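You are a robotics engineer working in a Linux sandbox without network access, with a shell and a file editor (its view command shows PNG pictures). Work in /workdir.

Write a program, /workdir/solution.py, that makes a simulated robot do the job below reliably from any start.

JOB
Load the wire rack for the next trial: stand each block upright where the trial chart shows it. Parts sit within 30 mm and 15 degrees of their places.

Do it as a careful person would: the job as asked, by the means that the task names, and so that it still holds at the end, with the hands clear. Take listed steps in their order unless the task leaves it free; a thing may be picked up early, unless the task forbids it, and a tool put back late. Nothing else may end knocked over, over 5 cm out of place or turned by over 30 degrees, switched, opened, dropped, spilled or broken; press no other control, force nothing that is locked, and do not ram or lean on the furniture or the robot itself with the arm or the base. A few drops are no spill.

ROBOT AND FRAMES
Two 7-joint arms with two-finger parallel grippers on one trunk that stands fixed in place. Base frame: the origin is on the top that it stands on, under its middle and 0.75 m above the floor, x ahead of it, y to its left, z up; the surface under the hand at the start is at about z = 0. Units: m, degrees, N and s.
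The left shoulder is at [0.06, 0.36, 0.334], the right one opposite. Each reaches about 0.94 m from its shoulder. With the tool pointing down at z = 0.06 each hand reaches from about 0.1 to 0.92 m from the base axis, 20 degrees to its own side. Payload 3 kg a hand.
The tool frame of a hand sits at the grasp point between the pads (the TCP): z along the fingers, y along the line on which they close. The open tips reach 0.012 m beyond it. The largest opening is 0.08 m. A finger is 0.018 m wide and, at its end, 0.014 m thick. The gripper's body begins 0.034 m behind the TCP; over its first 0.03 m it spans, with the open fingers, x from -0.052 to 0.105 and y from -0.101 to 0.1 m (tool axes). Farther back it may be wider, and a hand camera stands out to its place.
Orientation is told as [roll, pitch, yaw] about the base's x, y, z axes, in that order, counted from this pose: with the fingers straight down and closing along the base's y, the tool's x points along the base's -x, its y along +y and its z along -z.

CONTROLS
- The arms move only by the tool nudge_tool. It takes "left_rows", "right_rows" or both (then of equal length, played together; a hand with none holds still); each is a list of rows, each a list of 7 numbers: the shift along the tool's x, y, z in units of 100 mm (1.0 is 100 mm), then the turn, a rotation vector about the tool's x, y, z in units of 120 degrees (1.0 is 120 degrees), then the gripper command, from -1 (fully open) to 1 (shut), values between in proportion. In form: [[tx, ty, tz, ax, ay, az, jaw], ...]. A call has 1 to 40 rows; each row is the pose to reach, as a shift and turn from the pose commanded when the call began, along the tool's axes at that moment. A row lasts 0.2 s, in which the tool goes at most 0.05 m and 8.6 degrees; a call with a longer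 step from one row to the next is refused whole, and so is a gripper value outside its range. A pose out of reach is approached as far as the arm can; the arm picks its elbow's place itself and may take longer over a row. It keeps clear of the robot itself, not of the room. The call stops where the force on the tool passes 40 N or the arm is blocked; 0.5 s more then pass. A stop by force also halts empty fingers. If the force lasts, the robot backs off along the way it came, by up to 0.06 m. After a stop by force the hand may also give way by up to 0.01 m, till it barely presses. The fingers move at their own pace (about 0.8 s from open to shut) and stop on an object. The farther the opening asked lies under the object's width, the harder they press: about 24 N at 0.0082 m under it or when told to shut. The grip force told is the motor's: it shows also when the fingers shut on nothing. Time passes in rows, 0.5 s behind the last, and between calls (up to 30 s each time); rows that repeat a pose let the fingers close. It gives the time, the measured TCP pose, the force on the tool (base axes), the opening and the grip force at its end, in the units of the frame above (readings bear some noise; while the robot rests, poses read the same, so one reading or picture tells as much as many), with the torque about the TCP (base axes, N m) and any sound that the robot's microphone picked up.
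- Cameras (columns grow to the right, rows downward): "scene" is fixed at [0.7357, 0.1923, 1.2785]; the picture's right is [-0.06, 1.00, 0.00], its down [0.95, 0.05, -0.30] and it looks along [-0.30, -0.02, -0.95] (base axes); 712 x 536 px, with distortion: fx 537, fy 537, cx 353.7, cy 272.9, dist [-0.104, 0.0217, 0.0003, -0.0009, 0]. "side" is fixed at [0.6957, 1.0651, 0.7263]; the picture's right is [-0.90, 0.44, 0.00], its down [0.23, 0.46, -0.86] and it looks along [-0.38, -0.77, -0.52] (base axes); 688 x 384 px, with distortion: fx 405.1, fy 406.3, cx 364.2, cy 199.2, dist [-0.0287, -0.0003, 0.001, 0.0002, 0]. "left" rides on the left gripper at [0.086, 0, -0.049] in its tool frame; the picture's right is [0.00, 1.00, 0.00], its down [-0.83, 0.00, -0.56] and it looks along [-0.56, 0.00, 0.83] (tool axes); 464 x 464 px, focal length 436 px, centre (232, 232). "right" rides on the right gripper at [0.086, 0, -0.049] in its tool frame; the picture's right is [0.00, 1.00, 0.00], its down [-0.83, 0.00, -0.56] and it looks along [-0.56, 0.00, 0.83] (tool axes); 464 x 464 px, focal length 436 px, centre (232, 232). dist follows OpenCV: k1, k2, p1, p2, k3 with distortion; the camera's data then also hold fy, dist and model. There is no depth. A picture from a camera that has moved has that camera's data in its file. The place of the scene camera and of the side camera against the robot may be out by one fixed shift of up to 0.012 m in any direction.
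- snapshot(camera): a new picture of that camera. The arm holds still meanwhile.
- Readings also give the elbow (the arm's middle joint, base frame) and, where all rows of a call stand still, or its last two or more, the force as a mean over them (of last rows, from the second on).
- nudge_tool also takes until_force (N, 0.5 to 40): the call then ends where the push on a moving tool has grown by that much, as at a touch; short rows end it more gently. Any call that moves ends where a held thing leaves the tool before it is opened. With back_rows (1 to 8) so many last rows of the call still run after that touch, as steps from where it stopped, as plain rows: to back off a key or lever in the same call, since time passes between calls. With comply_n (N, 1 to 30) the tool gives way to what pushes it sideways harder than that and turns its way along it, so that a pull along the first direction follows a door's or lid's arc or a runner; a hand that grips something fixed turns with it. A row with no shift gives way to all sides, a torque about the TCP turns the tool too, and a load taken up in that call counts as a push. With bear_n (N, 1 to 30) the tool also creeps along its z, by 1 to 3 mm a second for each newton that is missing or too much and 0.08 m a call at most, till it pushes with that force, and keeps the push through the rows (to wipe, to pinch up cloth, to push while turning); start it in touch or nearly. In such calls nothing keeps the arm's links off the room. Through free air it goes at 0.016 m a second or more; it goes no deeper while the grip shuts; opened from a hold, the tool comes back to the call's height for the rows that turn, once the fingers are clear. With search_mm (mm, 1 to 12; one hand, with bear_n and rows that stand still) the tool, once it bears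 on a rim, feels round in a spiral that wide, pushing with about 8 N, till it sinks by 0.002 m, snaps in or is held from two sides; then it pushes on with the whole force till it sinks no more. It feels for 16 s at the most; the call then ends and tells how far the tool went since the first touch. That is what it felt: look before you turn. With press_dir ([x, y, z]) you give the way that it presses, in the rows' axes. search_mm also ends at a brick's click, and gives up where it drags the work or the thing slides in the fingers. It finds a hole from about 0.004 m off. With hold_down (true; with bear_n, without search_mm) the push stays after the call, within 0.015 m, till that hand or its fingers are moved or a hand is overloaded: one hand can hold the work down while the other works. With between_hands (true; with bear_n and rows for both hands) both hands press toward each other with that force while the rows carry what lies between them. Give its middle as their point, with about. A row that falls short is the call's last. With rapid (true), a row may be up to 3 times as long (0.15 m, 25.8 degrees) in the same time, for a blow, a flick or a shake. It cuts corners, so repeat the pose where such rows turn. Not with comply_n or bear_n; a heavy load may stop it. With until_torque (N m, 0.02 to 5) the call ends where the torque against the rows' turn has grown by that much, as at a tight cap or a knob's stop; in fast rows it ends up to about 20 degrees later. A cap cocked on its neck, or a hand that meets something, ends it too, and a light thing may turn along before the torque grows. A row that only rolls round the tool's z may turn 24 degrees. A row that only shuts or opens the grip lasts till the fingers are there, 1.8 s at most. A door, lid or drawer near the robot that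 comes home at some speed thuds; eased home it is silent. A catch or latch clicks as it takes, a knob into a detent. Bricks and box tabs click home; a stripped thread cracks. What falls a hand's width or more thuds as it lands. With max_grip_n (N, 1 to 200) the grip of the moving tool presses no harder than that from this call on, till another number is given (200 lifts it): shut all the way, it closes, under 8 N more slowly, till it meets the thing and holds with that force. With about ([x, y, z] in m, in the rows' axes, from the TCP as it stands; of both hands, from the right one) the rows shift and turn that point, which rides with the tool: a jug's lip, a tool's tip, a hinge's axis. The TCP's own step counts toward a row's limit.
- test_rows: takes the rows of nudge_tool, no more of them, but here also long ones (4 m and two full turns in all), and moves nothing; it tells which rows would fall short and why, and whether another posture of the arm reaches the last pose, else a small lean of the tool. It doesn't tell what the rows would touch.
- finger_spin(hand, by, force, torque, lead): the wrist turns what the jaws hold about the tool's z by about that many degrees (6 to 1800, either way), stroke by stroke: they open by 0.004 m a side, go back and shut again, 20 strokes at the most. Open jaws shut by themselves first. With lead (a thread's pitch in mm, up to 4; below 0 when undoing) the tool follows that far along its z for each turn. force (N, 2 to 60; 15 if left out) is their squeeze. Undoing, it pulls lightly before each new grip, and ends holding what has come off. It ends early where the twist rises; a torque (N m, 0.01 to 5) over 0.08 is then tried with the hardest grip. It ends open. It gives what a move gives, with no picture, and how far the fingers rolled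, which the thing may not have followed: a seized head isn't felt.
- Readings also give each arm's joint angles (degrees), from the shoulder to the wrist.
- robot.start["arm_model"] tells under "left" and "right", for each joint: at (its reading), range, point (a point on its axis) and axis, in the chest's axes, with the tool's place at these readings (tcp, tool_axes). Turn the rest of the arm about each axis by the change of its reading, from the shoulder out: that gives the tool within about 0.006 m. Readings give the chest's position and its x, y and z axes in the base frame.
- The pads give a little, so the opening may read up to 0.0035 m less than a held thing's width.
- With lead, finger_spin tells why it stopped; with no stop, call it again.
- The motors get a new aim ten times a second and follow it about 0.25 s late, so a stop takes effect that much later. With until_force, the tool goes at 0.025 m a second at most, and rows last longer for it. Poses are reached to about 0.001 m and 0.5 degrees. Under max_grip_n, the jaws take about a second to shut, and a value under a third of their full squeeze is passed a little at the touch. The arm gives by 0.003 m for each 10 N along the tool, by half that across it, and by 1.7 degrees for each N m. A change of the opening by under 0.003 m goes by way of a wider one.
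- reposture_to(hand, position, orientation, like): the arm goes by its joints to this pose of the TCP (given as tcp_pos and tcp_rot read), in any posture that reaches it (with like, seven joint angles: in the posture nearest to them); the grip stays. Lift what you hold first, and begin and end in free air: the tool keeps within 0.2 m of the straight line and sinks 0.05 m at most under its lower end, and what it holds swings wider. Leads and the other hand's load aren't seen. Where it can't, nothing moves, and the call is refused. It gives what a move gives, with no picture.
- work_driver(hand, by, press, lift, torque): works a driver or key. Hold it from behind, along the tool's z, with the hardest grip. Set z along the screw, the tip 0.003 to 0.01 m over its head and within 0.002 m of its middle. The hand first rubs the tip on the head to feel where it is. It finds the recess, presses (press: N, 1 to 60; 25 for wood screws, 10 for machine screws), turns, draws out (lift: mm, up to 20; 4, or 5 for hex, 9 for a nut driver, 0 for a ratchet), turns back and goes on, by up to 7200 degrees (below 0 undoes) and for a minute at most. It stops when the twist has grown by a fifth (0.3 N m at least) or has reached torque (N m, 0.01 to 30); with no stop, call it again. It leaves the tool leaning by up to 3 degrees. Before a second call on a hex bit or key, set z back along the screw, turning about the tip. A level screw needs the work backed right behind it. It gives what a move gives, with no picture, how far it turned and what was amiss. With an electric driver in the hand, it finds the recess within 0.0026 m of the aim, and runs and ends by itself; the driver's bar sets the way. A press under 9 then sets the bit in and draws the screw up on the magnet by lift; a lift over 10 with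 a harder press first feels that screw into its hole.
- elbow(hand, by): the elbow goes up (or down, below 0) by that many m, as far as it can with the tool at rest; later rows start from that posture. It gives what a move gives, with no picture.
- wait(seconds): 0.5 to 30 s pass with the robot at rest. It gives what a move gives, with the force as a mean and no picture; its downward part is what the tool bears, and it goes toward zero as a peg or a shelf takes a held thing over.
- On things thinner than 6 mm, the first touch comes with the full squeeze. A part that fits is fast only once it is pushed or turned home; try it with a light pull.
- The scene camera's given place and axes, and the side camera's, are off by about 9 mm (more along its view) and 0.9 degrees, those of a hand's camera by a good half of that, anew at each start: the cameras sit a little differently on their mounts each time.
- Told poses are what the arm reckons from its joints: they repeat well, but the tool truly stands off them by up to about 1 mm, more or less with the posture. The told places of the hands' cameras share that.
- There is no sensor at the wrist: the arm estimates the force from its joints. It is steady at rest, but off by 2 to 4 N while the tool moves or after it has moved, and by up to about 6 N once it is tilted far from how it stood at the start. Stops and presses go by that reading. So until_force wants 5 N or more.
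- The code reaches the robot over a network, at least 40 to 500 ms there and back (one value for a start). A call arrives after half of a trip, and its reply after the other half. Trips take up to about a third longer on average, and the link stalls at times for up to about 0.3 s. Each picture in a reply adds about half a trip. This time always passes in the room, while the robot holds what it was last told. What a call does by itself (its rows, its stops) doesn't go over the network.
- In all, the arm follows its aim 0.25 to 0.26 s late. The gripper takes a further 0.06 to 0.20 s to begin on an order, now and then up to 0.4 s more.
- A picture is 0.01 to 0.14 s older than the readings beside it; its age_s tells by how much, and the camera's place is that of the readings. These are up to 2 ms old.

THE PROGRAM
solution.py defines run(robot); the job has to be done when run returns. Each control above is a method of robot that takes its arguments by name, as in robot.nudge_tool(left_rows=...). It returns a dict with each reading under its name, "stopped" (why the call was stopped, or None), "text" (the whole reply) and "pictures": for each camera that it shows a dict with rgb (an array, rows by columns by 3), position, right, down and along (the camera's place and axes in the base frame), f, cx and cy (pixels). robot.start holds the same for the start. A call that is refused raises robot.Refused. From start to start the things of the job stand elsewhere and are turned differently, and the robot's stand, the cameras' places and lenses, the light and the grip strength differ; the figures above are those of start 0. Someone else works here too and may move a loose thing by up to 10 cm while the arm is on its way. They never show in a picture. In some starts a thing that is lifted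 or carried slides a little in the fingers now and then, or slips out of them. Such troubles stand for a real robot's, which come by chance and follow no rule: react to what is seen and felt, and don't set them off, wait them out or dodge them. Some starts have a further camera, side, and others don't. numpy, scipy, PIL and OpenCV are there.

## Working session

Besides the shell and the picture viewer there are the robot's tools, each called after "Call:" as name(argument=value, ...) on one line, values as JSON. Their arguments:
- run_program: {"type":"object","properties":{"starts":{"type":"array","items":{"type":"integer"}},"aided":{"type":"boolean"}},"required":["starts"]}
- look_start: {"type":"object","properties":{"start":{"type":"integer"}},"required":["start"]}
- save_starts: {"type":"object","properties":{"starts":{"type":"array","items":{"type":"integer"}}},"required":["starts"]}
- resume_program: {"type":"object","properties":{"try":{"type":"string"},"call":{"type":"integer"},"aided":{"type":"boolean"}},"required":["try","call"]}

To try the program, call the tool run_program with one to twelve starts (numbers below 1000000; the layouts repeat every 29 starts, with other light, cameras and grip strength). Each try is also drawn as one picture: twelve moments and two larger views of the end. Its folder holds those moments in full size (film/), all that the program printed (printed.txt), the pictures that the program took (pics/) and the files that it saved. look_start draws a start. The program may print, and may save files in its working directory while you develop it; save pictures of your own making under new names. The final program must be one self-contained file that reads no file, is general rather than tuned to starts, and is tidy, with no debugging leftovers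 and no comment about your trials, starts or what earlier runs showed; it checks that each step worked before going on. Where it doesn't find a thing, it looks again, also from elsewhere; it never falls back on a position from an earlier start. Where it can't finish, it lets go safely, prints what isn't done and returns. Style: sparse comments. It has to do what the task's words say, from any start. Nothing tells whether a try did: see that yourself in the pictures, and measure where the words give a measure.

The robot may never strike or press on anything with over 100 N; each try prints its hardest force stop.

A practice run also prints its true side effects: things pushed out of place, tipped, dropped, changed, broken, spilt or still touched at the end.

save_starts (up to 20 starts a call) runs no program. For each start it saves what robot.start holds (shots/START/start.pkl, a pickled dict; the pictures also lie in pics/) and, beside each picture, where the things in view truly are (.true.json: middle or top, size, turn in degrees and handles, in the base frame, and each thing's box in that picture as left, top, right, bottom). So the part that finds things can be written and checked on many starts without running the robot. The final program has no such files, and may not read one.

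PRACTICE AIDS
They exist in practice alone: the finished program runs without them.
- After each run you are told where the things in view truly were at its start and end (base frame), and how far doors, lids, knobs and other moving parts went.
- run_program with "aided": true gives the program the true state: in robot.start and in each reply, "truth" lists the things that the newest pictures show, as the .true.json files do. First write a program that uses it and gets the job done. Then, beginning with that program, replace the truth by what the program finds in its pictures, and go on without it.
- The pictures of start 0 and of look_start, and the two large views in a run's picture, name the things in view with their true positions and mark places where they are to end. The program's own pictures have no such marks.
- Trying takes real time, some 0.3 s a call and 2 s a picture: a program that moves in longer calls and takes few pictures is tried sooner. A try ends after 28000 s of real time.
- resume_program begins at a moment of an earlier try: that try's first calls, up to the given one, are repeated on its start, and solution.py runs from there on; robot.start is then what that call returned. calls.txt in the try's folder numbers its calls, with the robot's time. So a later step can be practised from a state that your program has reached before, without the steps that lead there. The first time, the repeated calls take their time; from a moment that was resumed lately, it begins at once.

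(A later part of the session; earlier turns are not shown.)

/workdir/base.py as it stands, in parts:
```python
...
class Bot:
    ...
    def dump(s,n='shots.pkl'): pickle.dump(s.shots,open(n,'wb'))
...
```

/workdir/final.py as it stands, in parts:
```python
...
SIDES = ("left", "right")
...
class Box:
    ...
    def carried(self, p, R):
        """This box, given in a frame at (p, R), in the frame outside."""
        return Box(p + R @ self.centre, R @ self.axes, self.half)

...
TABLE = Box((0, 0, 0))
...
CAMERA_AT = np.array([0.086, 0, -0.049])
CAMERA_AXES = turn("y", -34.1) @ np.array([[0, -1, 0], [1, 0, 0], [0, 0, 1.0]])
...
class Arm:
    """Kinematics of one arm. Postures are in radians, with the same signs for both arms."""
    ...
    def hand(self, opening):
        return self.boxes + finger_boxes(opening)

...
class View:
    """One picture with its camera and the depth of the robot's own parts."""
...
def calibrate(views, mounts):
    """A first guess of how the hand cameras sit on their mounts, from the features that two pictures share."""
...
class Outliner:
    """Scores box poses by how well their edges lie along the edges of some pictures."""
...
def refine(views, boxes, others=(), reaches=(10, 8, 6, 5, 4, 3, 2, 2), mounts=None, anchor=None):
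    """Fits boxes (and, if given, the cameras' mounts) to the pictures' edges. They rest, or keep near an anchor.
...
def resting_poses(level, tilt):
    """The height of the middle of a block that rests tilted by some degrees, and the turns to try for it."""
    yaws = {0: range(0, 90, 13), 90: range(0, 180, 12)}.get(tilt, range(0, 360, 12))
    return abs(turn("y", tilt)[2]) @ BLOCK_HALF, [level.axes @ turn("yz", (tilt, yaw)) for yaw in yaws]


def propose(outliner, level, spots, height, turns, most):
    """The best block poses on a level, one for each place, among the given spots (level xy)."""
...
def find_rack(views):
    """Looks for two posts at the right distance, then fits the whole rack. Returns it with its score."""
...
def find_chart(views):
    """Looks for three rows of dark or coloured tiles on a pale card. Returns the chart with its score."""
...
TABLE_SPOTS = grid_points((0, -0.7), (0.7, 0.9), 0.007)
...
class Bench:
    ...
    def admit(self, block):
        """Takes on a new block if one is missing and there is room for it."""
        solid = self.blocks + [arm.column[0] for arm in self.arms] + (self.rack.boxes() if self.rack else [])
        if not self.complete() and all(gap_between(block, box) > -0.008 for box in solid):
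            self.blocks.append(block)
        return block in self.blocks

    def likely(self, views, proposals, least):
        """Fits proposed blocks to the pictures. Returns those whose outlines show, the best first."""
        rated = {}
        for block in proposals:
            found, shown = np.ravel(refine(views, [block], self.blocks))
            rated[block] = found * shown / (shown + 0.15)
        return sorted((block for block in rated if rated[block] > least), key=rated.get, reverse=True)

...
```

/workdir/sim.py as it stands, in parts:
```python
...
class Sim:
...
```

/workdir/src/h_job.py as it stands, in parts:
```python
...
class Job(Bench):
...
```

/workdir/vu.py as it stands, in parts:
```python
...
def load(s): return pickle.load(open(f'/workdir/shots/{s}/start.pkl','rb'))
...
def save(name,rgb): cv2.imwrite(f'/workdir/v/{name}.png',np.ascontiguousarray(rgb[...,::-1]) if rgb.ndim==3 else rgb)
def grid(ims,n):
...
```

View /workdir/runs/016_start77/film.png

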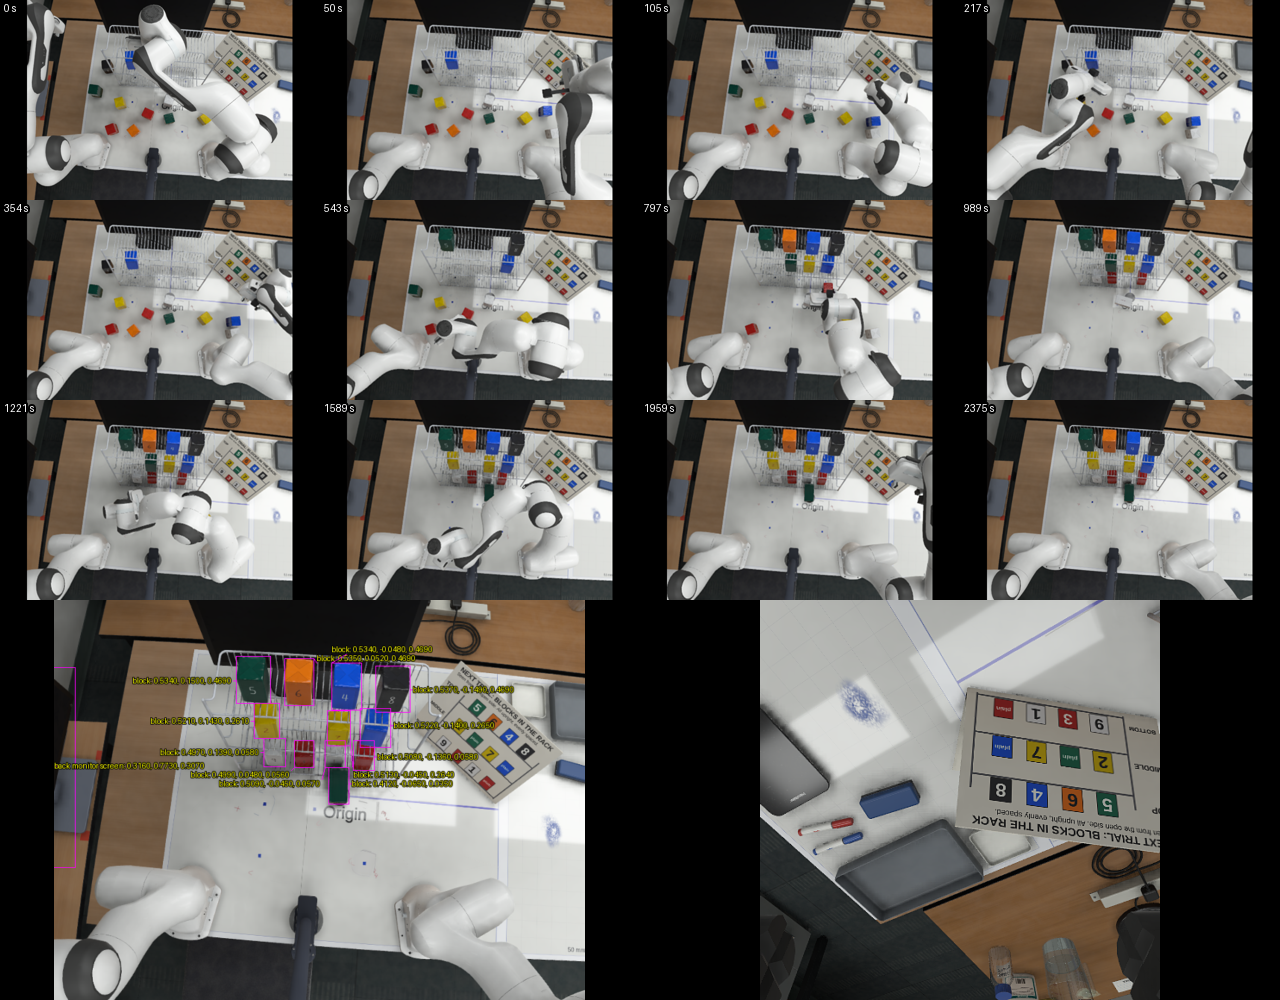

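View /workdir/runs/016_start78/film.png

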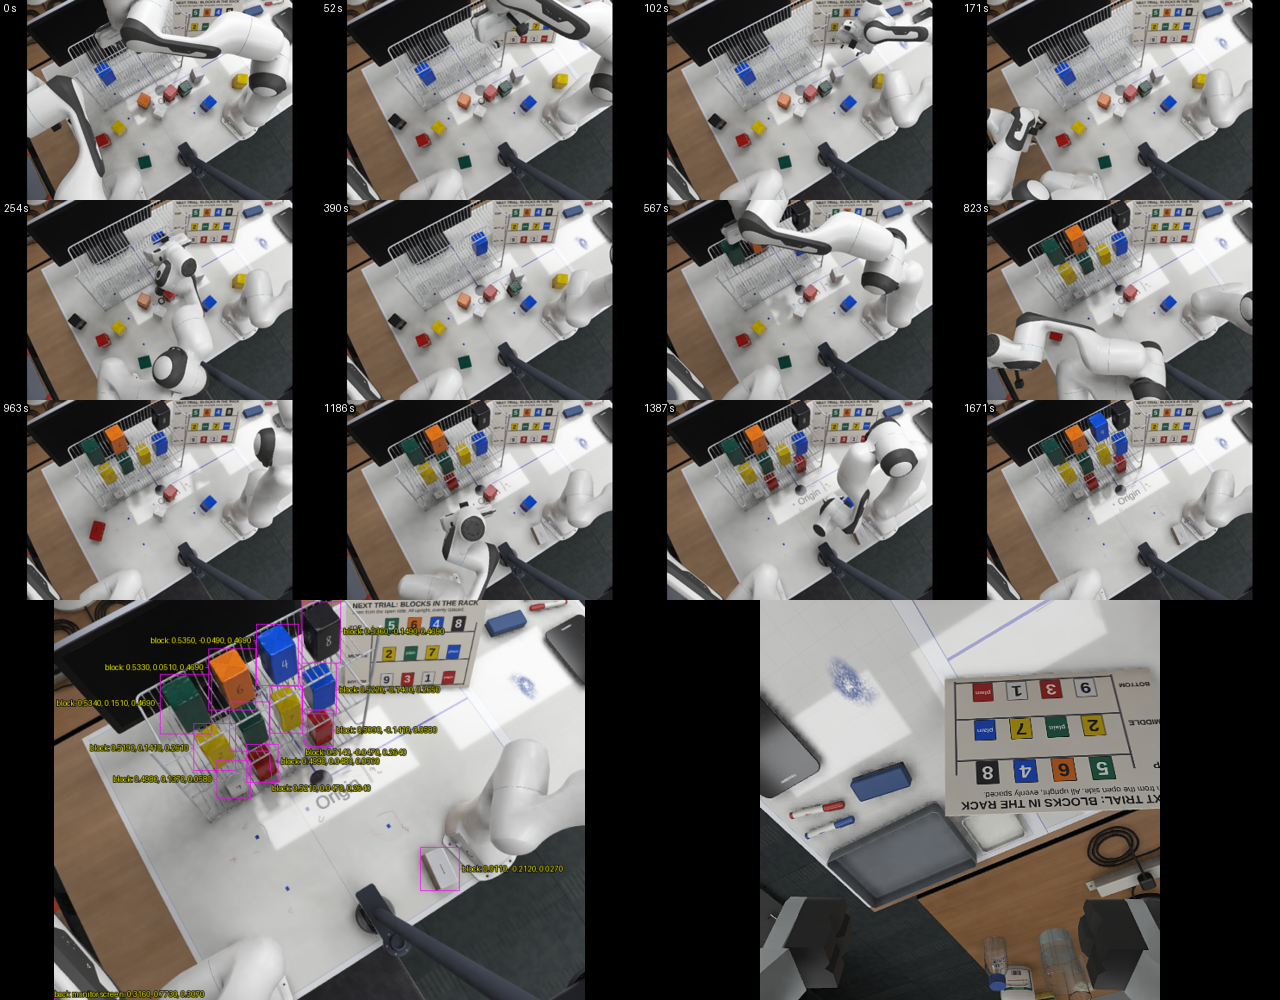

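```bash
cd /workdir; ls runs/016_start77; ls runs/016_start77/pics | wc -l; ls runs/016_start77/pics | tail -5; sed -n '1,5p;700,704p' runs/016_start77/calls.txt | cut -c1-200; cat dev.py; cat src/b_arm.py; cat src/d_rack.py
```

```text
calls.txt
film
film.png
pics
printed.txt
solution.py
564
990_left.png
995_left.json
995_left.png
997_left.json
997_left.png
1 1.1 s nudge_tool
2 2.6 s nudge_tool
3 6.8 s nudge_tool
4 10.2 s nudge_tool
5 10.4 s snapshot
700 1675.4 s snapshot
701 1677.6 s nudge_tool
702 1677.8 s snapshot
703 1680.4 s nudge_tool
704 1680.6 s snapshot
import glob,os,sys,time
for _f in sorted(glob.glob('/workdir/src/*.py')): exec(compile(open(_f).read(),_f,'exec'))
from vu import load,truth,save,grid,pickle,json
np.set_printoptions(precision=4,suppress=True,linewidth=170)
def views_of(path,s,scene=False):
    S=pickle.load(open(path,'rb')); d=load(s%29); arms=[Arm(h,d) for h in SIDES]
    mounts={c:np.zeros(6) for c in('left','right','scene')}; V=[]
    for c,r in S:
        if c=='scene' and not scene: continue
        st=r['state']; balls=[];boxes=[]
        for A in arms:
            q=A.posture(st[A.name+'_joint angles']); balls+=list(zip(A.balls(*A.frames(q)),BALL_RADII)); boxes+=[b.carried(*A.tool(q)) for b in A.hand(st[A.name+'_finger_gap'])]+A.column
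        V.append(View(c,r['pictures'][c],mounts[c],balls,boxes))
    return V,mounts
def true_blocks(s):
    return [Block(t['centre'],turn('z',t['yaw']),TABLE,np.array(t['size'])/2) for t in truth(s%29) if t['name']=='block']
def draw(v,boxes,fx=1,lines=()):
    im=cv2.resize(v.rgb.astype(np.uint8),None,fx=fx,fy=fx,interpolation=cv2.INTER_CUBIC)
    def px(p): return tuple((((p+0.5)*fx-0.5)*16).round().astype(int).tolist())
    for b in boxes:
        u,d=v.project(b.corners()); f=faces_seen(b.local(v.pose()[0]),b.half)
        if d.min()>0.02:
            for i,j in EDGES[f>0]: cv2.line(im,px(u[i]),px(u[j]),(255,0,255),1,cv2.LINE_AA,4)
    for L in lines:
        u,d=v.project(np.array(L))
        for i in range(len(u)-1):
            if d[i:i+2].min()>0.02: cv2.line(im,px(u[i]),px(u[i+1]),(255,0,0),1,cv2.LINE_AA,4)
    return im
def yaw_of(b): return np.degrees(np.arctan2(b.axes[1,0],b.axes[0,0]))
def compare(b,T):
    k=np.argmin([norm(t.centre-b.centre) for t in T]); t=T[k]
    return k,((b.centre-t.centre)*1000).round(1),round((yaw_of(b)-yaw_of(t)+45)%90-45,1)
# ---------------------------------------------------------------- the robot's body

UPPER, FORE, CROOK, WRIST, TOOL = 0.316, 0.384, 0.0825, 0.088, 0.207
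CHAIN = [(0, 0, 0), (0, -1, 0), (0, 1, UPPER), (CROOK, 1, 0), (-CROOK, -1, FORE), (0, 1, 0), (WRIST, 1, 0)]
# link, centre in that link's frame, radius
LINK_BALLS = np.array([
    (0, 0, -0.04, -0.08, 0.062), (1, 0, 0, 0.06, 0.068), (1, 0, 0, -0.06, 0.068), (1, 0, -0.08, 0.035, 0.066),
    (1, 0, -0.15, 0, 0.064), (2, 0, 0, -0.10, 0.062), (2, 0.035, 0.025, -0.055, 0.062), (2, 0.0825, 0.055, 0, 0.06),
    (3, 0, 0, 0.055, 0.06), (3, -0.04, 0.045, 0.03, 0.062), (3, -0.0825, 0.10, 0, 0.061),
    (4, 0, 0, -0.225, 0.06), (4, 0, 0.045, -0.18, 0.05), (4, 0, 0.075, -0.135, 0.038),
    (4, 0, 0.085, -0.09, 0.038), (4, 0, 0.088, -0.045, 0.042), (4, 0, 0.08, 0, 0.056),
    (5, 0, 0, -0.02, 0.053), (5, 0, 0, 0.015, 0.052), (5, 0.045, 0.015, 0.005, 0.052),
    (5, 0.088, 0.05, 0, 0.05), (5, 0.088, 0.015, 0, 0.05), (5, 0.088, -0.015, 0, 0.048),
    (5, 0.088, -0.045, 0, 0.047), (5, 0.088, -0.075, 0, 0.046)])
BALL_LINKS, BALL_RADII = LINK_BALLS[:, 0].astype(int), LINK_BALLS[:, 4]
SHOULDER_BALLS, WRIST_BALLS = 5, 15
HAND_BALLS = np.array([(0, y, z, 0.031) for y in (-0.08, -0.04, 0, 0.04, 0.08) for z in (-0.052, -0.086)]
                      + [(0, y, z, 0.02) for y in (-0.046, 0.046) for z in (-0.002, -0.022)]
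                      + [(-0.033, 0, -0.067, 0.031), (0.05, 0, -0.072, 0.026), (0.086, 0, -0.057, 0.029)])
HAND_BOXES = [span((-0.023, -0.101, -0.104), (0.023, 0.101, -0.034)),
              span((-0.052, -0.017, -0.088), (-0.02, 0.017, -0.047)),
              span((0.02, -0.014, -0.095), (0.06, 0.014, -0.055)),
              span((0.06, -0.016, -0.078), (0.106, 0.016, -0.038))]
STAND = [span((-0.11, -0.027, 0), (0.07, 0.027, 0.106)), span((-0.035, -0.052, 0), (0.035, 0.052, 0.07)),
         Box((-0.125, 0, 0.52), turn("y", -17), (0.03, 0.022, 0.45))]
CAMERA_AT = np.array([0.086, 0, -0.049])
CAMERA_AXES = turn("y", -34.1) @ np.array([[0, -1, 0], [1, 0, 0], [0, 0, 1.0]])
OPEN = 0.08


def finger_boxes(opening):
    return [span((-wide, s * opening / 2, start), (wide, s * (opening / 2 + thick), end)) for s in (-1, 1)
            for wide, thick, start, end in ((0.009, 0.015, -0.008, 0.012), (0.01, 0.021, -0.02, -0.008),
                                            (0.011, 0.026, -0.034, -0.02))]


class KeepOut(Box):
    """Part of the cylinder round an arm's column that the robot's own control keeps the hands out of."""


class Arm:
    """Kinematics of one arm. Postures are in radians, with the same signs for both arms."""

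    def __init__(self, name, start):
        self.name = name
        self.side = 1 if name == "left" else -1
        model = start["arm_model"][name]
        self.shoulder = np.array(start["chest position"]) + model["point"][0]
        self.signs = np.array([-self.side, 1, -self.side, -1, -self.side, -1, -self.side])
        limits = self.posture(np.array(model["range"]).T)
        self.low, self.high = limits.min(0), limits.max(0)
        self.high[3], self.low[5] = np.radians([-30, 38])  # short of a straight elbow and a folded wrist
        self.ball_centres = LINK_BALLS[:, 1:4].copy()
        self.ball_centres[np.arange(len(LINK_BALLS)), np.where(BALL_LINKS % 2, 2, 1)] *= -self.side
        self.boxes = HAND_BOXES + [span((-0.033, 0, -0.142), (0.033, self.side * 0.092, -0.104))]
        self.hand_balls = np.vstack([HAND_BALLS, (0, self.side * 0.064, -0.123, 0.038)])
        x, y, _ = self.shoulder
        self.column = [span((x - 0.07, y - 0.07, 0), (x + 0.07, y + 0.07, 0.15)),
                       span((x - 0.16, y - 0.098, 0), (x + 0.02, y + 0.098, 0.1)),
                       span((x - 0.055, y - 0.055, 0.15), (x + 0.055, y + 0.055, 0.21))]
        self.keep_out = [KeepOut((x, y, 0.105), turn("z", a), (0.102, 0.0273, 0.105)) for a in range(0, 180, 30)]

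    def posture(self, reading):
        return np.radians(np.asarray(reading) * self.signs + [0, 0, 0, 0, 0, 180, 0])

    def frames(self, q):
        """Origins and axes of the seven links and the tool, for an array of postures."""
        origins, axes = np.empty(q.shape[:-1] + (8, 3)), np.empty(q.shape[:-1] + (8, 3, 3))
        (x, y, z), p = np.eye(3), self.shoulder
        cos, sin = np.cos(q)[..., None], np.sin(q)[..., None]
        for i, (ahead, twist, along) in enumerate(CHAIN):
            if twist:
                y, z = twist * z, -twist * y
            if ahead or along:
                p = p + ahead * x + along * z
            x, y = cos[..., i, :] * x + sin[..., i, :] * y, cos[..., i, :] * y - sin[..., i, :] * x
            origins[..., i, :], axes[..., i, :, 0], axes[..., i, :, 1], axes[..., i, :, 2] = p, x, y, z
        origins[..., 7, :], axes[..., 7, :, :] = p + TOOL * z, axes[..., 6, :, :] * (-1, -1, 1)
        return origins, axes

    def tool(self, q):
        origins, axes = self.frames(q)
        return origins[..., 7, :], axes[..., 7, :, :]

    def elbow_height(self, q):
        return self.frames(q)[0][..., 3, 2]

    def balls(self, origins, axes):
        return np.concatenate([origins[..., k, None, :] + self.ball_centres[BALL_LINKS == k] @ inverse(axes[..., k, :, :])
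                               for k in range(6)], -2)

    def hand(self, opening):
        return self.boxes + finger_boxes(opening)

    def slack(self, q):
        return (np.minimum(q - self.low, self.high - q) * (1, 1, 1, 2.5, 1, 1.3, 1)).min(-1)

    def postures(self, p, R, count=60):
        """Every way to hold the tool at a pose, sampled along the last joint."""
        q7 = np.linspace(self.low[6], self.high[6], count)
        x6, y6 = np.outer(np.sin(q7), R[:, 1]) - np.outer(np.cos(q7), R[:, 0]), -R[:, 2]
        z6 = np.cross(x6, y6)
        V = p - TOOL * R[:, 2] - WRIST * x6 - self.shoulder
        a, b = np.hypot(UPPER, CROOK), np.hypot(FORE, CROOK)
        found = []
        with np.errstate(invalid="ignore"):
            q4 = (np.arccos((a * a + b * b - dot(V, V)) / (2 * a * b)) - np.pi
                  - np.arctan(CROOK / UPPER) - np.arctan(CROOK / FORE))
            c, s = np.cos(q4)[:, None], np.sin(q4)[:, None]
            vx, vy = CROOK * (c - 1) + UPPER * s, FORE - CROOK * s + UPPER * c
            for branch in (1, -1):
                q6 = np.arctan2(dot(V, x6), V @ y6) + branch * np.arccos(vy[:, 0] / np.hypot(dot(V, x6), V @ y6))
                y4 = np.sin(q6)[:, None] * x6 + np.cos(q6)[:, None] * y6
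                x4 = (V - vy * y4) / vx
                z4 = np.cross(x4, y4)
                x3, z3 = c * x4 - s * y4, s * x4 + c * y4
                found += [np.stack([np.arctan2(m * z3[:, 1], m * z3[:, 0]), m * np.arccos(z3[:, 2]),
                                    np.arctan2(-m * z4[:, 2], -m * x3[:, 2]), q4,
                                    np.arctan2(dot(z6, x4), dot(z6, z4)), q6 % (2 * np.pi), q7], -1) for m in (1, -1)]
            found = np.concatenate(found)
            return found[self.slack(found) > 0]

    def step(self, q, p, R, wish=0):
        """The least change of the joints toward a pose, as the arm's own control takes it, and the tool's miss."""
        origins, axes = self.frames(q)
        z = axes[:, :7, :, 2]
        J = np.concatenate([np.cross(z, origins[:, 7:] - origins[:, :7]), z], -1)
        twist = R @ inverse(axes[:, 7])
        miss = np.concatenate([p - origins[:, 7], (twist - inverse(twist))[:, [2, 0, 1], [1, 2, 0]] / 2], -1)
        wish = np.broadcast_to(wish, q.shape)
        push = np.linalg.solve(inverse(J) @ J + 1e-6 * np.eye(6), (miss - rotate(inverse(J), wish))[..., None])
        return q + wish + rotate(J, push[..., 0])

    def follow(self, q, P, R):
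        """The postures along tool paths (paths by steps), and where the joints would have to jump."""
        track = [q]
        for t in range(P.shape[1]):
            track.append(self.step(self.step(track[-1], P[:, t], R[:, t]), P[:, t], R[:, t]))
        track = np.stack(track, 1)
        return track[:, 1:], abs(np.diff(track, axis=1)).max(-1) > 0.24


# ---------------------------------------------------------------- the rack and the chart

# Measures of the rack in its own frame: x to the back, y to the robot's left, z up the posts.
RACK_MIDDLE, RACK_LEAN = 0.24, 3.9
FLOORS = (0.177, -0.029, -0.234)
FRONT, BACK, POST, RAIL, WALL = -0.063, 0.064, 0.25, 0.229, 0.063
SLOT_DEPTH, SLOT_PITCH = -0.003, 0.1
# Measures of the chart from the middle of its tiles: x to its right, y up the card, z out of it.
CHART_MIDDLE, CHART_LEAN = 0.1105, 30
TILES = np.array([(0.062 * (column - 1.5), 0.0847 * (1 - row), 0) for row in range(3) for column in range(4)])
TILE_HALF = np.array([0.0185, 0.0215, 0])


class Rack(Box):
    # ends, radius and weight of the rods that show best; the two posts come first
    RODS = ([((-0.0604, s * POST, -0.235), (-0.0604, s * POST, 0.24), 0.004, 1.5) for s in (-1, 1)]
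            + [((FRONT, -POST, z - 0.003), (FRONT, POST, z - 0.003), 0.0015, 1) for z in FLOORS]
            + [((BACK, -0.2, z + WALL), (BACK, 0.2, z + WALL), 0.0025, 0.7) for z in FLOORS])

    def __init__(self, x, y, yaw):
        super().__init__((x, y, RACK_MIDDLE), turn("yz", (RACK_LEAN, yaw)), (BACK, POST, RACK_MIDDLE))
        self.place = np.array([x, y, yaw])
        self.shelves = [Box(self.world((0, 0, z)), self.axes) for z in FLOORS]

    def boxes(self):
        parts = [self.part((-0.065, s * (POST - 0.004), -0.244), (-0.056, s * (POST + 0.004), 0.244)) for s in (-1, 1)]
        for shelf in self.shelves:
            parts += [shelf.part((FRONT - 0.002, -POST, -0.005), (FRONT + 0.002, POST, 0)),
                      shelf.part((FRONT, -RAIL, -0.003), (BACK, RAIL, 0)),
                      shelf.part((BACK - 0.007, -RAIL, 0), (BACK + 0.003, RAIL, WALL + 0.003))]
            parts += [shelf.part((FRONT, s * (RAIL - 0.003), WALL - 0.004), (BACK, s * POST, WALL + 0.004)) for s in (-1, 1)]
        return parts

    def furniture(self):
        """The monitors behind and beside the rack, with room to spare."""
        floor = Box((*self.centre[:2], 0), turn("z", self.place[2]))
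        return [floor.part((0.185, -0.26, 0.1), (0.4, 0.38, 0.54)), floor.part((0.14, -0.08, 0), (0.4, 0.2, 0.1)),
                floor.part((-0.55, 0.66, 0), (0.15, 0.95, 0.58))]


class Chart(Box):
    RODS = ([(tile + TILE_HALF * (s, -1, 0), tile + TILE_HALF * (s, 1, 0), 0, 0.3) for tile in TILES for s in (-1, 1)]
            + [((-0.14, y, 0), (0.14, y, 0), 0.0015, 1) for y in TILES[::4, 1] - 0.0235]
            + [((x, -0.11, 0), (x, 0.085, 0), 0.0015, 1) for x in (-0.1445, 0.1445)])

    def __init__(self, x, y, yaw):
        super().__init__((x, y, CHART_MIDDLE), turn("xz", (90 - CHART_LEAN, yaw)))
        self.place = np.array([x, y, yaw])

    def boxes(self):
        floor = Box((*self.centre[:2], 0), turn("z", self.place[2]))
        return [self.part((-0.222, -0.125, -0.05), (0.168, 0.165, 0.004)), floor.part((-0.222, 0, 0), (0.168, 0.13, 0.13))]


class RodFinder:
    """Scores the places of a thing by how well its straight parts lie along the edges of some pictures."""

    def __init__(self, kind, views, blur, known=()):
        self.kind, self.views, self.known = kind, views, known
        self.layers = Outliner(views, blur, known).layers
        self.ends = np.array([rod[:2] for rod in kind.RODS])
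        self.radii, self.weights = np.array([rod[2:] for rod in kind.RODS]).T

    def score(self, ends, radii, marks=12):
        """The summed fit of each rod, and the amount of it in view."""
        run = ends[..., 1:, :] - ends[..., :1, :]
        points = ends[..., :1, :] + np.linspace(0.03, 0.97, marks)[:, None] * run
        total, shown = 0, 0
        for view, grain, depth_map in self.layers:
            pixels, depth = view.project(points)
            normal = unit(view.project(points + 0.002 * run)[0] - pixels)[..., ::-1] * (1, -1)
            across = normal * (radii[..., None] * view.focal[0] / np.maximum(depth, 0.05))[..., None]
            g = (view.sample(grain, pixels + across) + view.sample(grain, pixels - across)) / 2
            seen = view.open_at(pixels, depth, depth_map)
            nx, ny = normal[..., 0], normal[..., 1]
            total = total + (seen * (g[..., 0] * (nx * nx - ny * ny) + g[..., 1] * 2 * nx * ny)).mean(-1)
            shown = shown + seen.mean(-1)
        return total, shown

    def fit(self, places):
        total, shown = self.score(np.array([self.kind(*place).world(self.ends) for place in places]), self.radii)
        return total @ self.weights / (shown @ self.weights + 1)

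    def settle(self, place, steps):
        for step in steps:
            places = place + grid_points((-1, -1, -1), (2, 2, 2), 1) * (step, step, 250 * step)
            scores = self.fit(places)
            place = places[scores.argmax()]
        return place, scores.max()

    def best(self, places, steps=(0.004, 0.004, 0.002)):
        """The thing at the best of some rough places, and its score."""
        place, _ = max((self.settle(place, steps) for place in places), key=lambda found: found[1])
        fine = RodFinder(self.kind, self.views, 0.7, self.known)
        place, score = fine.settle(place, (0.002, 0.001, 0.001, 0.0005, 0.0005))
        return self.kind(*place), score


def find_rack(views):
    """Looks for two posts at the right distance, then fits the whole rack. Returns it with its score."""
    finder = RodFinder(Rack, views, 1.8)
    spots = grid_points((0.34, -0.6), (0.66, 0.95), 0.005)
    post = Rack(0, 0, 0).world(finder.ends[0]) + (0.0604, POST, 0)
    total, shown = finder.score(post + np.pad(spots, ((0, 0), (0, 1)))[:, None], finder.radii[:1], 10)
    merit, posts = total / (shown + 0.5), []
    for _ in range(60):
        posts.append(spots[merit.argmax()])
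        merit[norm(spots - posts[-1]) < 0.012] = -1
    places = np.array([(*(post + turn("z", yaw)[:2, :2] @ (0.0604, side * POST)), yaw)
                       for post in posts for side in (-1, 1) for yaw in range(-16, 17, 2)])
    return finder.best(places[np.argsort(-finder.fit(places))[:8]])


def find_chart(views):
    """Looks for three rows of dark or coloured tiles on a pale card. Returns the chart with its score."""
    step, shape = 0.005, (180, 400)
    spots = np.indices(shape).reshape(2, -1).T * step + (0.1, -1)
    heights = Chart(0, 0, 0).world(TILES[::4])[:, 2]
    total, count = np.zeros((2, 3, len(spots)))
    for view in views:
        darkest = cv2.erode(view.log.min(-1), np.ones((5, 5)))
        dye = np.clip(np.percentile(darkest, 75) - darkest - 0.4, 0, 0.8)
        for row, z in enumerate(heights):
            pixels, depth = view.project(np.column_stack([spots, np.full(len(spots), z)]))
            seen = view.open_at(pixels, depth)
            total[row] += seen * dye[view.index(pixels)]
            count[row] += seen
    dyed = (total / (count + 0.3)).reshape(3, *shape)
    merit, turns, places = np.full(len(spots), -9.0), np.zeros(len(spots)), []
    for yaw in range(-180, 180, 3):
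        cells = Chart(0, 0, yaw).world(TILES[:, None] + [(0, 0, 0), (-0.031, 0, 0), (0.031, 0, 0)])[..., :2] / step
        on, left, right = ([np.roll(dyed[i // 4], -cell, (0, 1)) for i, cell in enumerate(part)]
                           for part in cells.round().astype(int).swapaxes(0, 1))
        score = np.clip(on - np.maximum(left, right), -0.1, 0.4).sum(0).ravel()
        turns[score > merit], merit = yaw, np.maximum(merit, score)
    for _ in range(8):
        places.append(np.r_[spots[merit.argmax()], turns[merit.argmax()]])
        merit[norm(spots - places[-1][:2]) < 0.03] = -9
    return RodFinder(Chart, views, 1.8).best(places, (0.005, 0.004, 0.003, 0.002))
```

```bash
cd /workdir; cat runs/016_start77/pics/997_left.json; echo; ls runs/016_start77/pics | grep png | sort -n | tr '\n' ' ' | sed 's/_left.png/l/g; s/_right.png/r/g' | cut -c1-2500; echo; ls runs/016_start78/pics | grep png | sort -n | tr '\n' ' ' | sed 's/_left.png/l/g; s/_right.png/r/g'; cat sim.py; cat t43.py | head -30; cat src/d_read.py
```

```text
{"position": [0.3, 0.5613, 0.7008], "right": [-0.0049, 1.0, 0.003], "down": [1.0, 0.0049, -0.0046], "along": [-0.0046, 0.003, -1.0], "f": 436.5, "cx": 232.0, "cy": 232.0, "age_s": 0.09}
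000l 000r 000_scene.png 000_side.png 006l 009l 011l 014l 020l 027l 030l 034r 036r 039r 041r 045r 050r 057r 060r 063r 065r 067r 070r 074r 076r 080r 083r 085r 088r 092l 097l 099l 105l 108l 110l 115l 117l 119l 124l 132l 136l 140l 143l 145l 151l 155l 157l 161r 163r 165r 167r 174r 176r 178r 180r 185r 188r 190r 193r 197r 205r 214r 216r 227r 234l 236l 248l 255l 257l 269l 274r 276r 287r 295r 297r 309r 318l 320l 333l 338l 340l 351l 360r 362r 375r 384r 386r 401r 405r 407r 419r 428r 431r 440r 442r 444r 446r 448r 450r 452r 456l 458l 460l 462l 467l 473l 475l 478r 480r 482r 484r 487r 491r 496r 501r 515l 517l 530l 534l 536l 538l 540l 544l 546l 548l 554r 556r 569r 574r 576r 592r 600l 602l 614l 620r 622r 635r 640r 643r 652r 654r 656r 658r 660r 662r 664r 667l 669l 671l 673l 680l 686l 688l 691r 693r 695r 697r 700r 704r 708r 712r 717r 720r 726l 728l 730l 732l 734l 736l 738l 741r 744r 746r 748r 754r 758r 760r 763r 765r 767r 769r 771r 775r 778r 781r 787r 790l 792l 794l 796l 799l 801l 803l 806r 808r 810r 812r 814r 818r 821r 823r 827r 829r 831r 834r 838r 843r 846r 848r 850r 855l 858l 860l 862l 868l 873l 875l 878r 880r 882r 884r 890r 894r 896r 901r 904r 906r 908r 910r 913l 915l 917l 919l 925l 930l 932l 936r 938r 940r 942r 947r 951r 955r 962r 964r 966r 969r 971r 974l 976l 978l 980l 990l 995l 997l 1000r 1002r 1004r 1006r 1010r 1014r 1016r 1023r 1025r 1027r 1029r 1031r 1034l 1036l 1038l 1041l 1047l 1052l 1054l 1057r 1059r 1061r 1063r 1067r 1071r 1073r 1076r 

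000l 000r 000_scene.png 000_side.png 006l 009l 011l 013l 021l 028l 030l 034r 037r 039r 041r 047r 052r 056r 059r 061r 064r 067r 071r 075r 077r 079r 082r 085r 098l 102l 107l 110l 114l 116l 122l 125l 128l 130l 136l 142l 144l 156l 161l 163l 167l 169l 175l 177l 181l 184l 186l 188l 190l 192l 195l 200l 207l 209l 212r 214r 216r 219r 221r 225r 254r 258r 262r 268l 270l 281l 288r 291r 303r 307r 309r 320r 324r 326r 339r 344r 346r 356r 361r 363r 374r 382r 384r 402r 414l 416l 423l 426l 430l 432l 438l 440l 442l 444l 446l 448l 450l 456l 462l 464l 467r 469r 471r 473r 477r 482r 506r 509l 520r 522r 532r 539l 541l 554l 562l 564l 589l 592l 594l 596l 599l 601l 603l 605l 607l 609l 611l 616l 621l 623l 626r 628r 630r 632r 634r 638r 643r 650l 663r 665r 679r 685r 687r 698r 702r 704r 706r 708r 710r 714r 720l 724l 727l 729l 736l 743l 745l 750r 754r 756r 758r 763r 767r 769r 777r 780r 782r 792r 795r 797r 799r 801r 803r 805r 807r 809r 812r 814r 816r 818r 820r 822r 824r 826r # kinematic stand-in for the robot, to check the planner alone
from rec import *
class Sim:
    class Refused(Exception): pass
    def __init__(s,start):
        s.start=load(start); s.arms={h:Arm(h,s.start) for h in SIDES}; s.q={h:s.arms[h].posture(s.start[h+'_joint angles']) for h in SIDES}; s.gap={h:0.08 for h in SIDES}; s.t=0
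        s.start={**s.start,**s.reply()}
    def reply(s):
        r={'stopped':None,'time_s':s.t}
        for h,A in s.arms.items():
            p,R=A.tool(s.q[h]); r[h+'_tcp_pos']=p; r[h+'_tcp_rot']=Rotation.from_matrix(R@TOOL_DOWN).as_euler('xyz',degrees=True)
            r[h+'_joint angles']=(np.degrees(s.q[h])-[0,0,0,0,0,180,0])*A.signs; r[h+'_finger_gap']=s.gap[h]; r[h+'_force']=[0,0,0]
        return r
    def nudge_tool(s,**k):
        h='left' if 'left_rows' in k else 'right'; rows=np.array(k[h+'_rows']); A=s.arms[h]; p,R=A.tool(s.q[h]); q=s.q[h][None]
        assert len(rows)<=40 and norm(np.diff(np.vstack([np.zeros(3),rows[:,:3]]),axis=0)).max()<=0.5
        for r in rows:
            p1,R1=p+R@r[:3]/10,R@from_rotvec(np.radians(r[3:6]*120)); p0,R0=A.tool(q[0]); w=to_rotvec(R1@R0.T)
            for t in (0.5,1,1): q=A.step(q,p0+(p1-p0)*t,from_rotvec(w*t)@R0)
        s.q[h]=q[0]; s.gap[h]=max(0.04*(1-rows[-1,6]),0.052); s.t+=1+0.2*len(rows); return s.reply()
    def elbow(s,hand,by):
        A=s.arms[hand]; q=s.q[hand][None]; p,R=A.tool(q); z=A.elbow_height(q)+by
        for _ in range(200):
            h=A.elbow_height(q)
            if (z-h)*np.sign(by)<0.005: break
            rise=(A.elbow_height(q[:,None]+1e-3*np.eye(7))-h[:,None])/1e-3
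            q=A.step(q+0.02*unit(A.step(q,p,R,unit(rise)*np.sign(by))-A.step(q,p,R)),p,R)
        s.q[hand]=q[0]; s.t+=2; return s.reply()
Y0=[.201,.101,.051,.001,.201,.301,.001,.001,.101,.001,.201,.401,.101,.051,.401,.201,.001,None,.201,.001,.001,.151,.101,.001,.201,.101,None,.051,None]
def all_truth(s):
    best=[]
    for f in glob.glob(f'/workdir/shots/{s}/pics/*.true.json'):
        T=[t for t in json.load(open(f))['things'] if t['name']=='block']
        if len(T)>len(best): best=T
    return best
class Dry(Job):
    def survey(s):
        T=all_truth(s.n); y=Y0[s.n] or round(T[7]['centre'][1]-0.149,3)
        for a in s.arms: s.rise(a)
        for a in s.arms[::-1]: s.park(a)
        s.rack=Rack(0.523,y,0.7)
        for i,t in enumerate(T):
            lv=TABLE if t['centre'][2]<0.1 else s.rack.shelves[1]; x,yy,_=lv.local(t['centre'])
            b=Block(lv.world((x,yy,BLOCK_HALF[2])),lv.axes@turn('z',t['yaw']),lv); b.slot=i; s.blocks.append(b)
            if i not in(5,7,11):
                near=np.argsort([-b.turned('z',90*k).axes[0,0] for k in range(4)])[:2]
                b.numbered=[k!=2 if 2 in near else k in near for k in range(4)]
        s.chart=Chart(0.57,y-0.502,-123); s.furnish(); s.out=[]
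        s.body.view=lambda arm:None
        return True
    def check(s,*a): pass
    def review(s,*a): s.out.append('R')
    def carry_out(s,p,d,*a):
        s.out.append(f"{p.block.slot}{p.arm.name[0]}{angle_between(p.load.axes[:,2],-UP):.0f}{'' if d.place.level is not TABLE else '*'}{'!'*int(p.price>=1)}"); super().carry_out(p,d,*a)
if __name__=='__main__':
    import dev; dev.refine=lambda *a,**k:None
    for n in map(int,sys.argv[1:]):
        t=time.time(); r=Sim(n); j=Dry(r); j.n=n
        try: j.work()
        except Exception as e: print('EXC',traceback.format_exc()[-300:])
        print(n,round(j.rack.centre[1],2),sum(j.in_place(b) for b in j.blocks),len(j.blocks),f'cpu {time.time()-t:.0f} t {r.t:.0f}',' '.join(j.out),[b.slot for b in j.blocks if b.slot not in(5,7,11) and b.axes[0,0]<-0.7],flush=True)
from t29 import *
from sim import Sim
def job_of(r,s):
    j=Job(Sim(s%29)); j.rack,j.chart,j.blocks=scene_of(r); return j
def tr(r): return [t for t in r['truth'] if t['name']=='block']
def cases(runs):
  for run in runs:
    R=records(run); s=int(run.split('start')[1])
    for r in R:
        if r['tag'] not in('take','deliver') or r['hand']: continue
        v=view_of(r); j=job_of(r,s); p,Rr=v.body.pose(v.arm)
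        T=tr(r)
        if not T: continue
        b=min(j.blocks,key=lambda b:angle_between(b.centre-v.origin,v.told_axes[:,2])+100*norm(b.centre-p))
        C=np.array([t['centre'] for t in T]); t=T[norm(C-b.centre).argmin()]
        yield s,r,v,j,b,t
if __name__=='__main__':
  ims=[]; E=[]
  for s,r,v,j,b,t in cases(sorted(glob.glob('runs/013*'))):
        n=j.refit(b,[v]); e0=norm(b.centre-t['centre']); e1=norm(n.centre-t['centre']) if n else -1
        E.append((e0,e1))
        if e0<0.03 and (not n or e1>0.004):
            print(s,r['n'],r['tag'],b.slot,b.centre.round(3),f'{e0*1000:.1f} -> {e1*1000:.1f}', n and ((n.centre-t['centre'])*1000).round(0))
            ims.append(cv2.putText(cv2.resize(draw(v,[n or b]),(280,280),interpolation=cv2.INTER_AREA)[::-1,::-1].copy(),f"{s} {r['n']} {e0*1000:.0f}>{e1*1000:.0f}",(3,15),0,0.5,(0,255,0),1))
  E=np.array(E); print(len(E),np.percentile(E*1000,[50,75,90,95],axis=0).round(1)); save('a',grid(ims[:30],6))
# ---------------------------------------------------------------- reading colours and numbers

SHARP_ENOUGH = 0.9
NUMBER_LIKE = 0.55
SELDOM_INVERTED = 0.12


class Panel:
    """A flat field with a mark on it, and the sharpest picture of it so far (a pixel to the millimetre)."""

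    def __init__(self, width, height):
        x, y = np.meshgrid(np.arange(-width, width, 0.0005), np.arange(height, -height, -0.0005))
        self.points = np.dstack([x, y, 0 * x])
        self.sharpness, self.image = 0, None

    def sharpness_from(self, frame, eyes, focal, others):
        """Pixels to the millimetre that a camera would get."""
        seen = frame.local(eyes)
        free = in_sight(eyes[..., None, :], frame.world(self.points[::12, ::12].reshape(-1, 3)), others).all(-1)
        return free * np.maximum(focal * seen[..., 2] / dot(seen, seen) / 1000, 0)

    def study(self, frame, view, others):
        eye, focal = view.pose()[0], view.focal[0]
        sharpness = self.sharpness_from(frame, eye, focal, ())
        if sharpness > self.sharpness and self.sharpness_from(frame, eye, focal, others):
            pixels, depth = view.project(frame.world(self.points))
            if view.open_at(pixels, depth).all():
                self.sharpness, self.image = sharpness, cv2.pyrDown(view.sample(view.rgb, pixels).astype(np.float32))


def side_frames(block):
    """A frame on each long side of a block, the first on its -x side."""
    return [Box(side.world((-side.half[0], 0, 0)), side.axes @ turn("xz", (90, -90)))
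            for side in (block.turned("z", 90 * k) for k in range(4))]


def tint(panels):
    """The colour of a surface, with little weight on its lightness and gloss."""
    rgb = np.median([np.percentile(p.image.reshape(-1, 3), 35, axis=0) for p in panels if p.sharpness], 0)
    return np.r_[(rgb - rgb.mean()) / (rgb.mean() + 15), 0.25 * np.log(rgb.max() + 15)]


def flap_sign(strips):
    """Above 0 where strips along a block's sides show the thin seam of its lid near their upper end."""
    total = 0
    for strip in strips:
        if strip.sharpness > 0.8:
            profile = np.log(strip.image.mean((1, 2)) + 15)
            line = np.minimum(profile[:-4], profile[4:]) - profile[2:-2]
            total += np.clip(line[2:14].max() - line[-14:-2].max(), -0.02, 0.02) * strip.sharpness
    return np.clip(2 * total, -0.08, 0.08)


def strokes(ink, sign):
    """The direction and strength of the dark (sign 1) or light (-1) lines in a picture."""
    ink = sign * cv2.GaussianBlur(ink.astype(np.float32), (0, 0), 0.9)
    xx, yy, xy = (cv2.Sobel(ink, cv2.CV_32F, *d) for d in ((2, 0), (0, 2), (1, 1)))
    lopsided = np.hypot(xx - yy, 2 * xy) + 1e-9
    field = np.dstack([xx - yy, 2 * xy, lopsided]) * np.clip((xx + yy) / lopsided, 0, 1)[..., None]
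    return cv2.GaussianBlur(field, (0, 0), 1.5)


class Label:
    """What a tile of the chart asks for: a colour and, unless it bears a word, a number."""
    SIZE = (24, 40)

    def __init__(self, tile):
        self.tint = tint([tile])
        self.close_match = -0.35 if norm(self.tint[:3]) > 0.25 else -0.76  # much on the table looks white or black
        ink = norm(tile.image - np.median(tile.image, (0, 1)))
        _, parts, stats, middles = cv2.connectedComponentsWithStats((ink > np.percentile(ink, 95) / 2).astype(np.uint8))
        inner = (stats[:, 4] >= 4) & (norm(middles - np.array(ink.shape[::-1]) / 2) < 12.5)
        glyph = (inner[parts] & (parts > 0)).astype(np.uint8)
        x, y, w, h = cv2.boundingRect(glyph)
        glyph = cv2.GaussianBlur(np.pad(glyph[y:y + h, x:x + w], 24).astype(np.float32), (0, 0), 1.6)
        self.shapes = []
        for wide, tall in itertools.product((0.7, 0.9), (0.85, 1, 1.2, 1.4)) if w < 1.3 * h else ():
            sized = cv2.resize(glyph, None, fx=wide, fy=tall)
            self.shapes.append(strokes(cv2.getRectSubPix(sized, self.SIZE, np.array(sized.shape[::-1]) / 2), -1))

    def match(self, side, flipped=False):
        """How much like the number the mark on a block's side is, and that mark's strokes."""
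        if not self.shapes or side.sharpness < 0.5:
            return (0 if self.shapes else NUMBER_LIKE), None
        image = np.rot90(side.image, 2 * flipped).astype(np.uint8)
        ink = ((image + 25.0) / (cv2.medianBlur(image, 7) + 25.0)).mean(-1)
        found = []
        for field, shape in itertools.product((strokes(ink, 1), strokes(ink, -1)), self.shapes):
            _, score, _, (x, y) = cv2.minMaxLoc(cv2.matchTemplate(field, shape, cv2.TM_CCOEFF_NORMED))
            found.append((score, field[y:y + self.SIZE[1], x:x + self.SIZE[0]]))
        return max(found, key=lambda f: f[0])

    def likeness(self, sides, flipped=False):
        return np.array([self.match(side, flipped)[0] for side in sides])

    def both_ways(self, block):
        """The likeness of a block's number, read as it is and upside down."""
        return self.likeness(block.sides).max(), self.likeness(block.sides, True).max() - SELDOM_INVERTED * block.upright()

    def mismatch(self, block):
        colour = self.tint - tint(block.sides)
        return colour @ colour - max(self.both_ways(block))

    def adopt(self, block):
        """Notes which end of its block is the top and which sides bear the number, and learns how the block looks."""
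        as_is, reversed_ = self.both_ways(block)
        flipped = reversed_ > as_is + flap_sign(block.strips)
        if flipped:
            block.put(block.turned("x", 180))
            block.sides = [block.sides[-k] for k in range(4)]
        self.tint = tint(block.sides)
        score, shape = max((self.match(side, flipped) for side in block.sides), key=lambda f: f[0])
        if score > NUMBER_LIKE:
            self.shapes = [shape]
            seen = self.likeness(block.sides, flipped) > NUMBER_LIKE
            blank = ~seen & [side.sharpness >= SHARP_ENOUGH for side in block.sides]
            block.numbered = ~blank if blank.sum() == 1 else seen
```

```bash
cd /workdir; export OMP_NUM_THREADS=1; cat > pv.py <<'E'
# views from a run's own pictures
from rec import *
from sim import Sim,Dry
from PIL import Image
def pic_views(run,lo=0,hi=1e9,mounts=None):
    mounts=mounts or {c:np.zeros(6) for c in SIDES}; A={h:Arm(h,load(0)) for h in SIDES}; V=[]
    for f in sorted(glob.glob(run+'/pics/*.png'),key=lambda f:int(os.path.basename(f).split('_')[0])):
        n,c=os.path.basename(f)[:-4].split('_'); n=int(n)
        if n and lo<=n<=hi and c in SIDES:
            p=json.load(open(f[:-4]+'.json')); p['rgb']=np.array(Image.open(f).convert('RGB'))
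            R=np.array([p['right'],p['down'],p['along']]).T@CAMERA_AXES.T; t=p['position']-R@CAMERA_AT
            v=View(c,p,mounts[c],[],[b.carried(t,R) for b in A[c].hand(0.08)]+A['left'].column+A['right'].column); v.n=n; V.append(v)
    return V,mounts
def calibrated(run):
    V,m=pic_views(run,1,58); calibrate(V,m); j=Job(Sim(0))
    for b in j.likely(V,propose(Outliner(V,2),TABLE,TABLE_SPOTS,*resting_poses(TABLE,0),20),0.6): j.admit(b)
    refine(V,j.blocks,reaches=(5,4,3,2,2),mounts=m); j.rack=find_rack(V)[0]; j.chart=find_chart(V)[0]; j.body.mounts=m
    return j,m
E
cat > t80.py <<'E'
from pv import *
run='runs/016_start77'; j,m=calibrated(run); print(j.rack.place,j.chart.place)
V,_=pic_views(run,680,720,m)
save('a',grid([cv2.putText(cv2.resize(v.rgb,(320,320))[::-1,::-1].copy(),str(v.n),(3,20),0,0.7,(0,255,0),2) for v in V+pic_views(run,754,771,m)[0]],5))
pickle.dump((m,j.rack.place,j.chart.place),open('t80.pkl','wb'))
E
python t80.py
```

```text
[0.5226 0.0015 0.5   ] [   0.5495   -0.4915 -130.    ]
```

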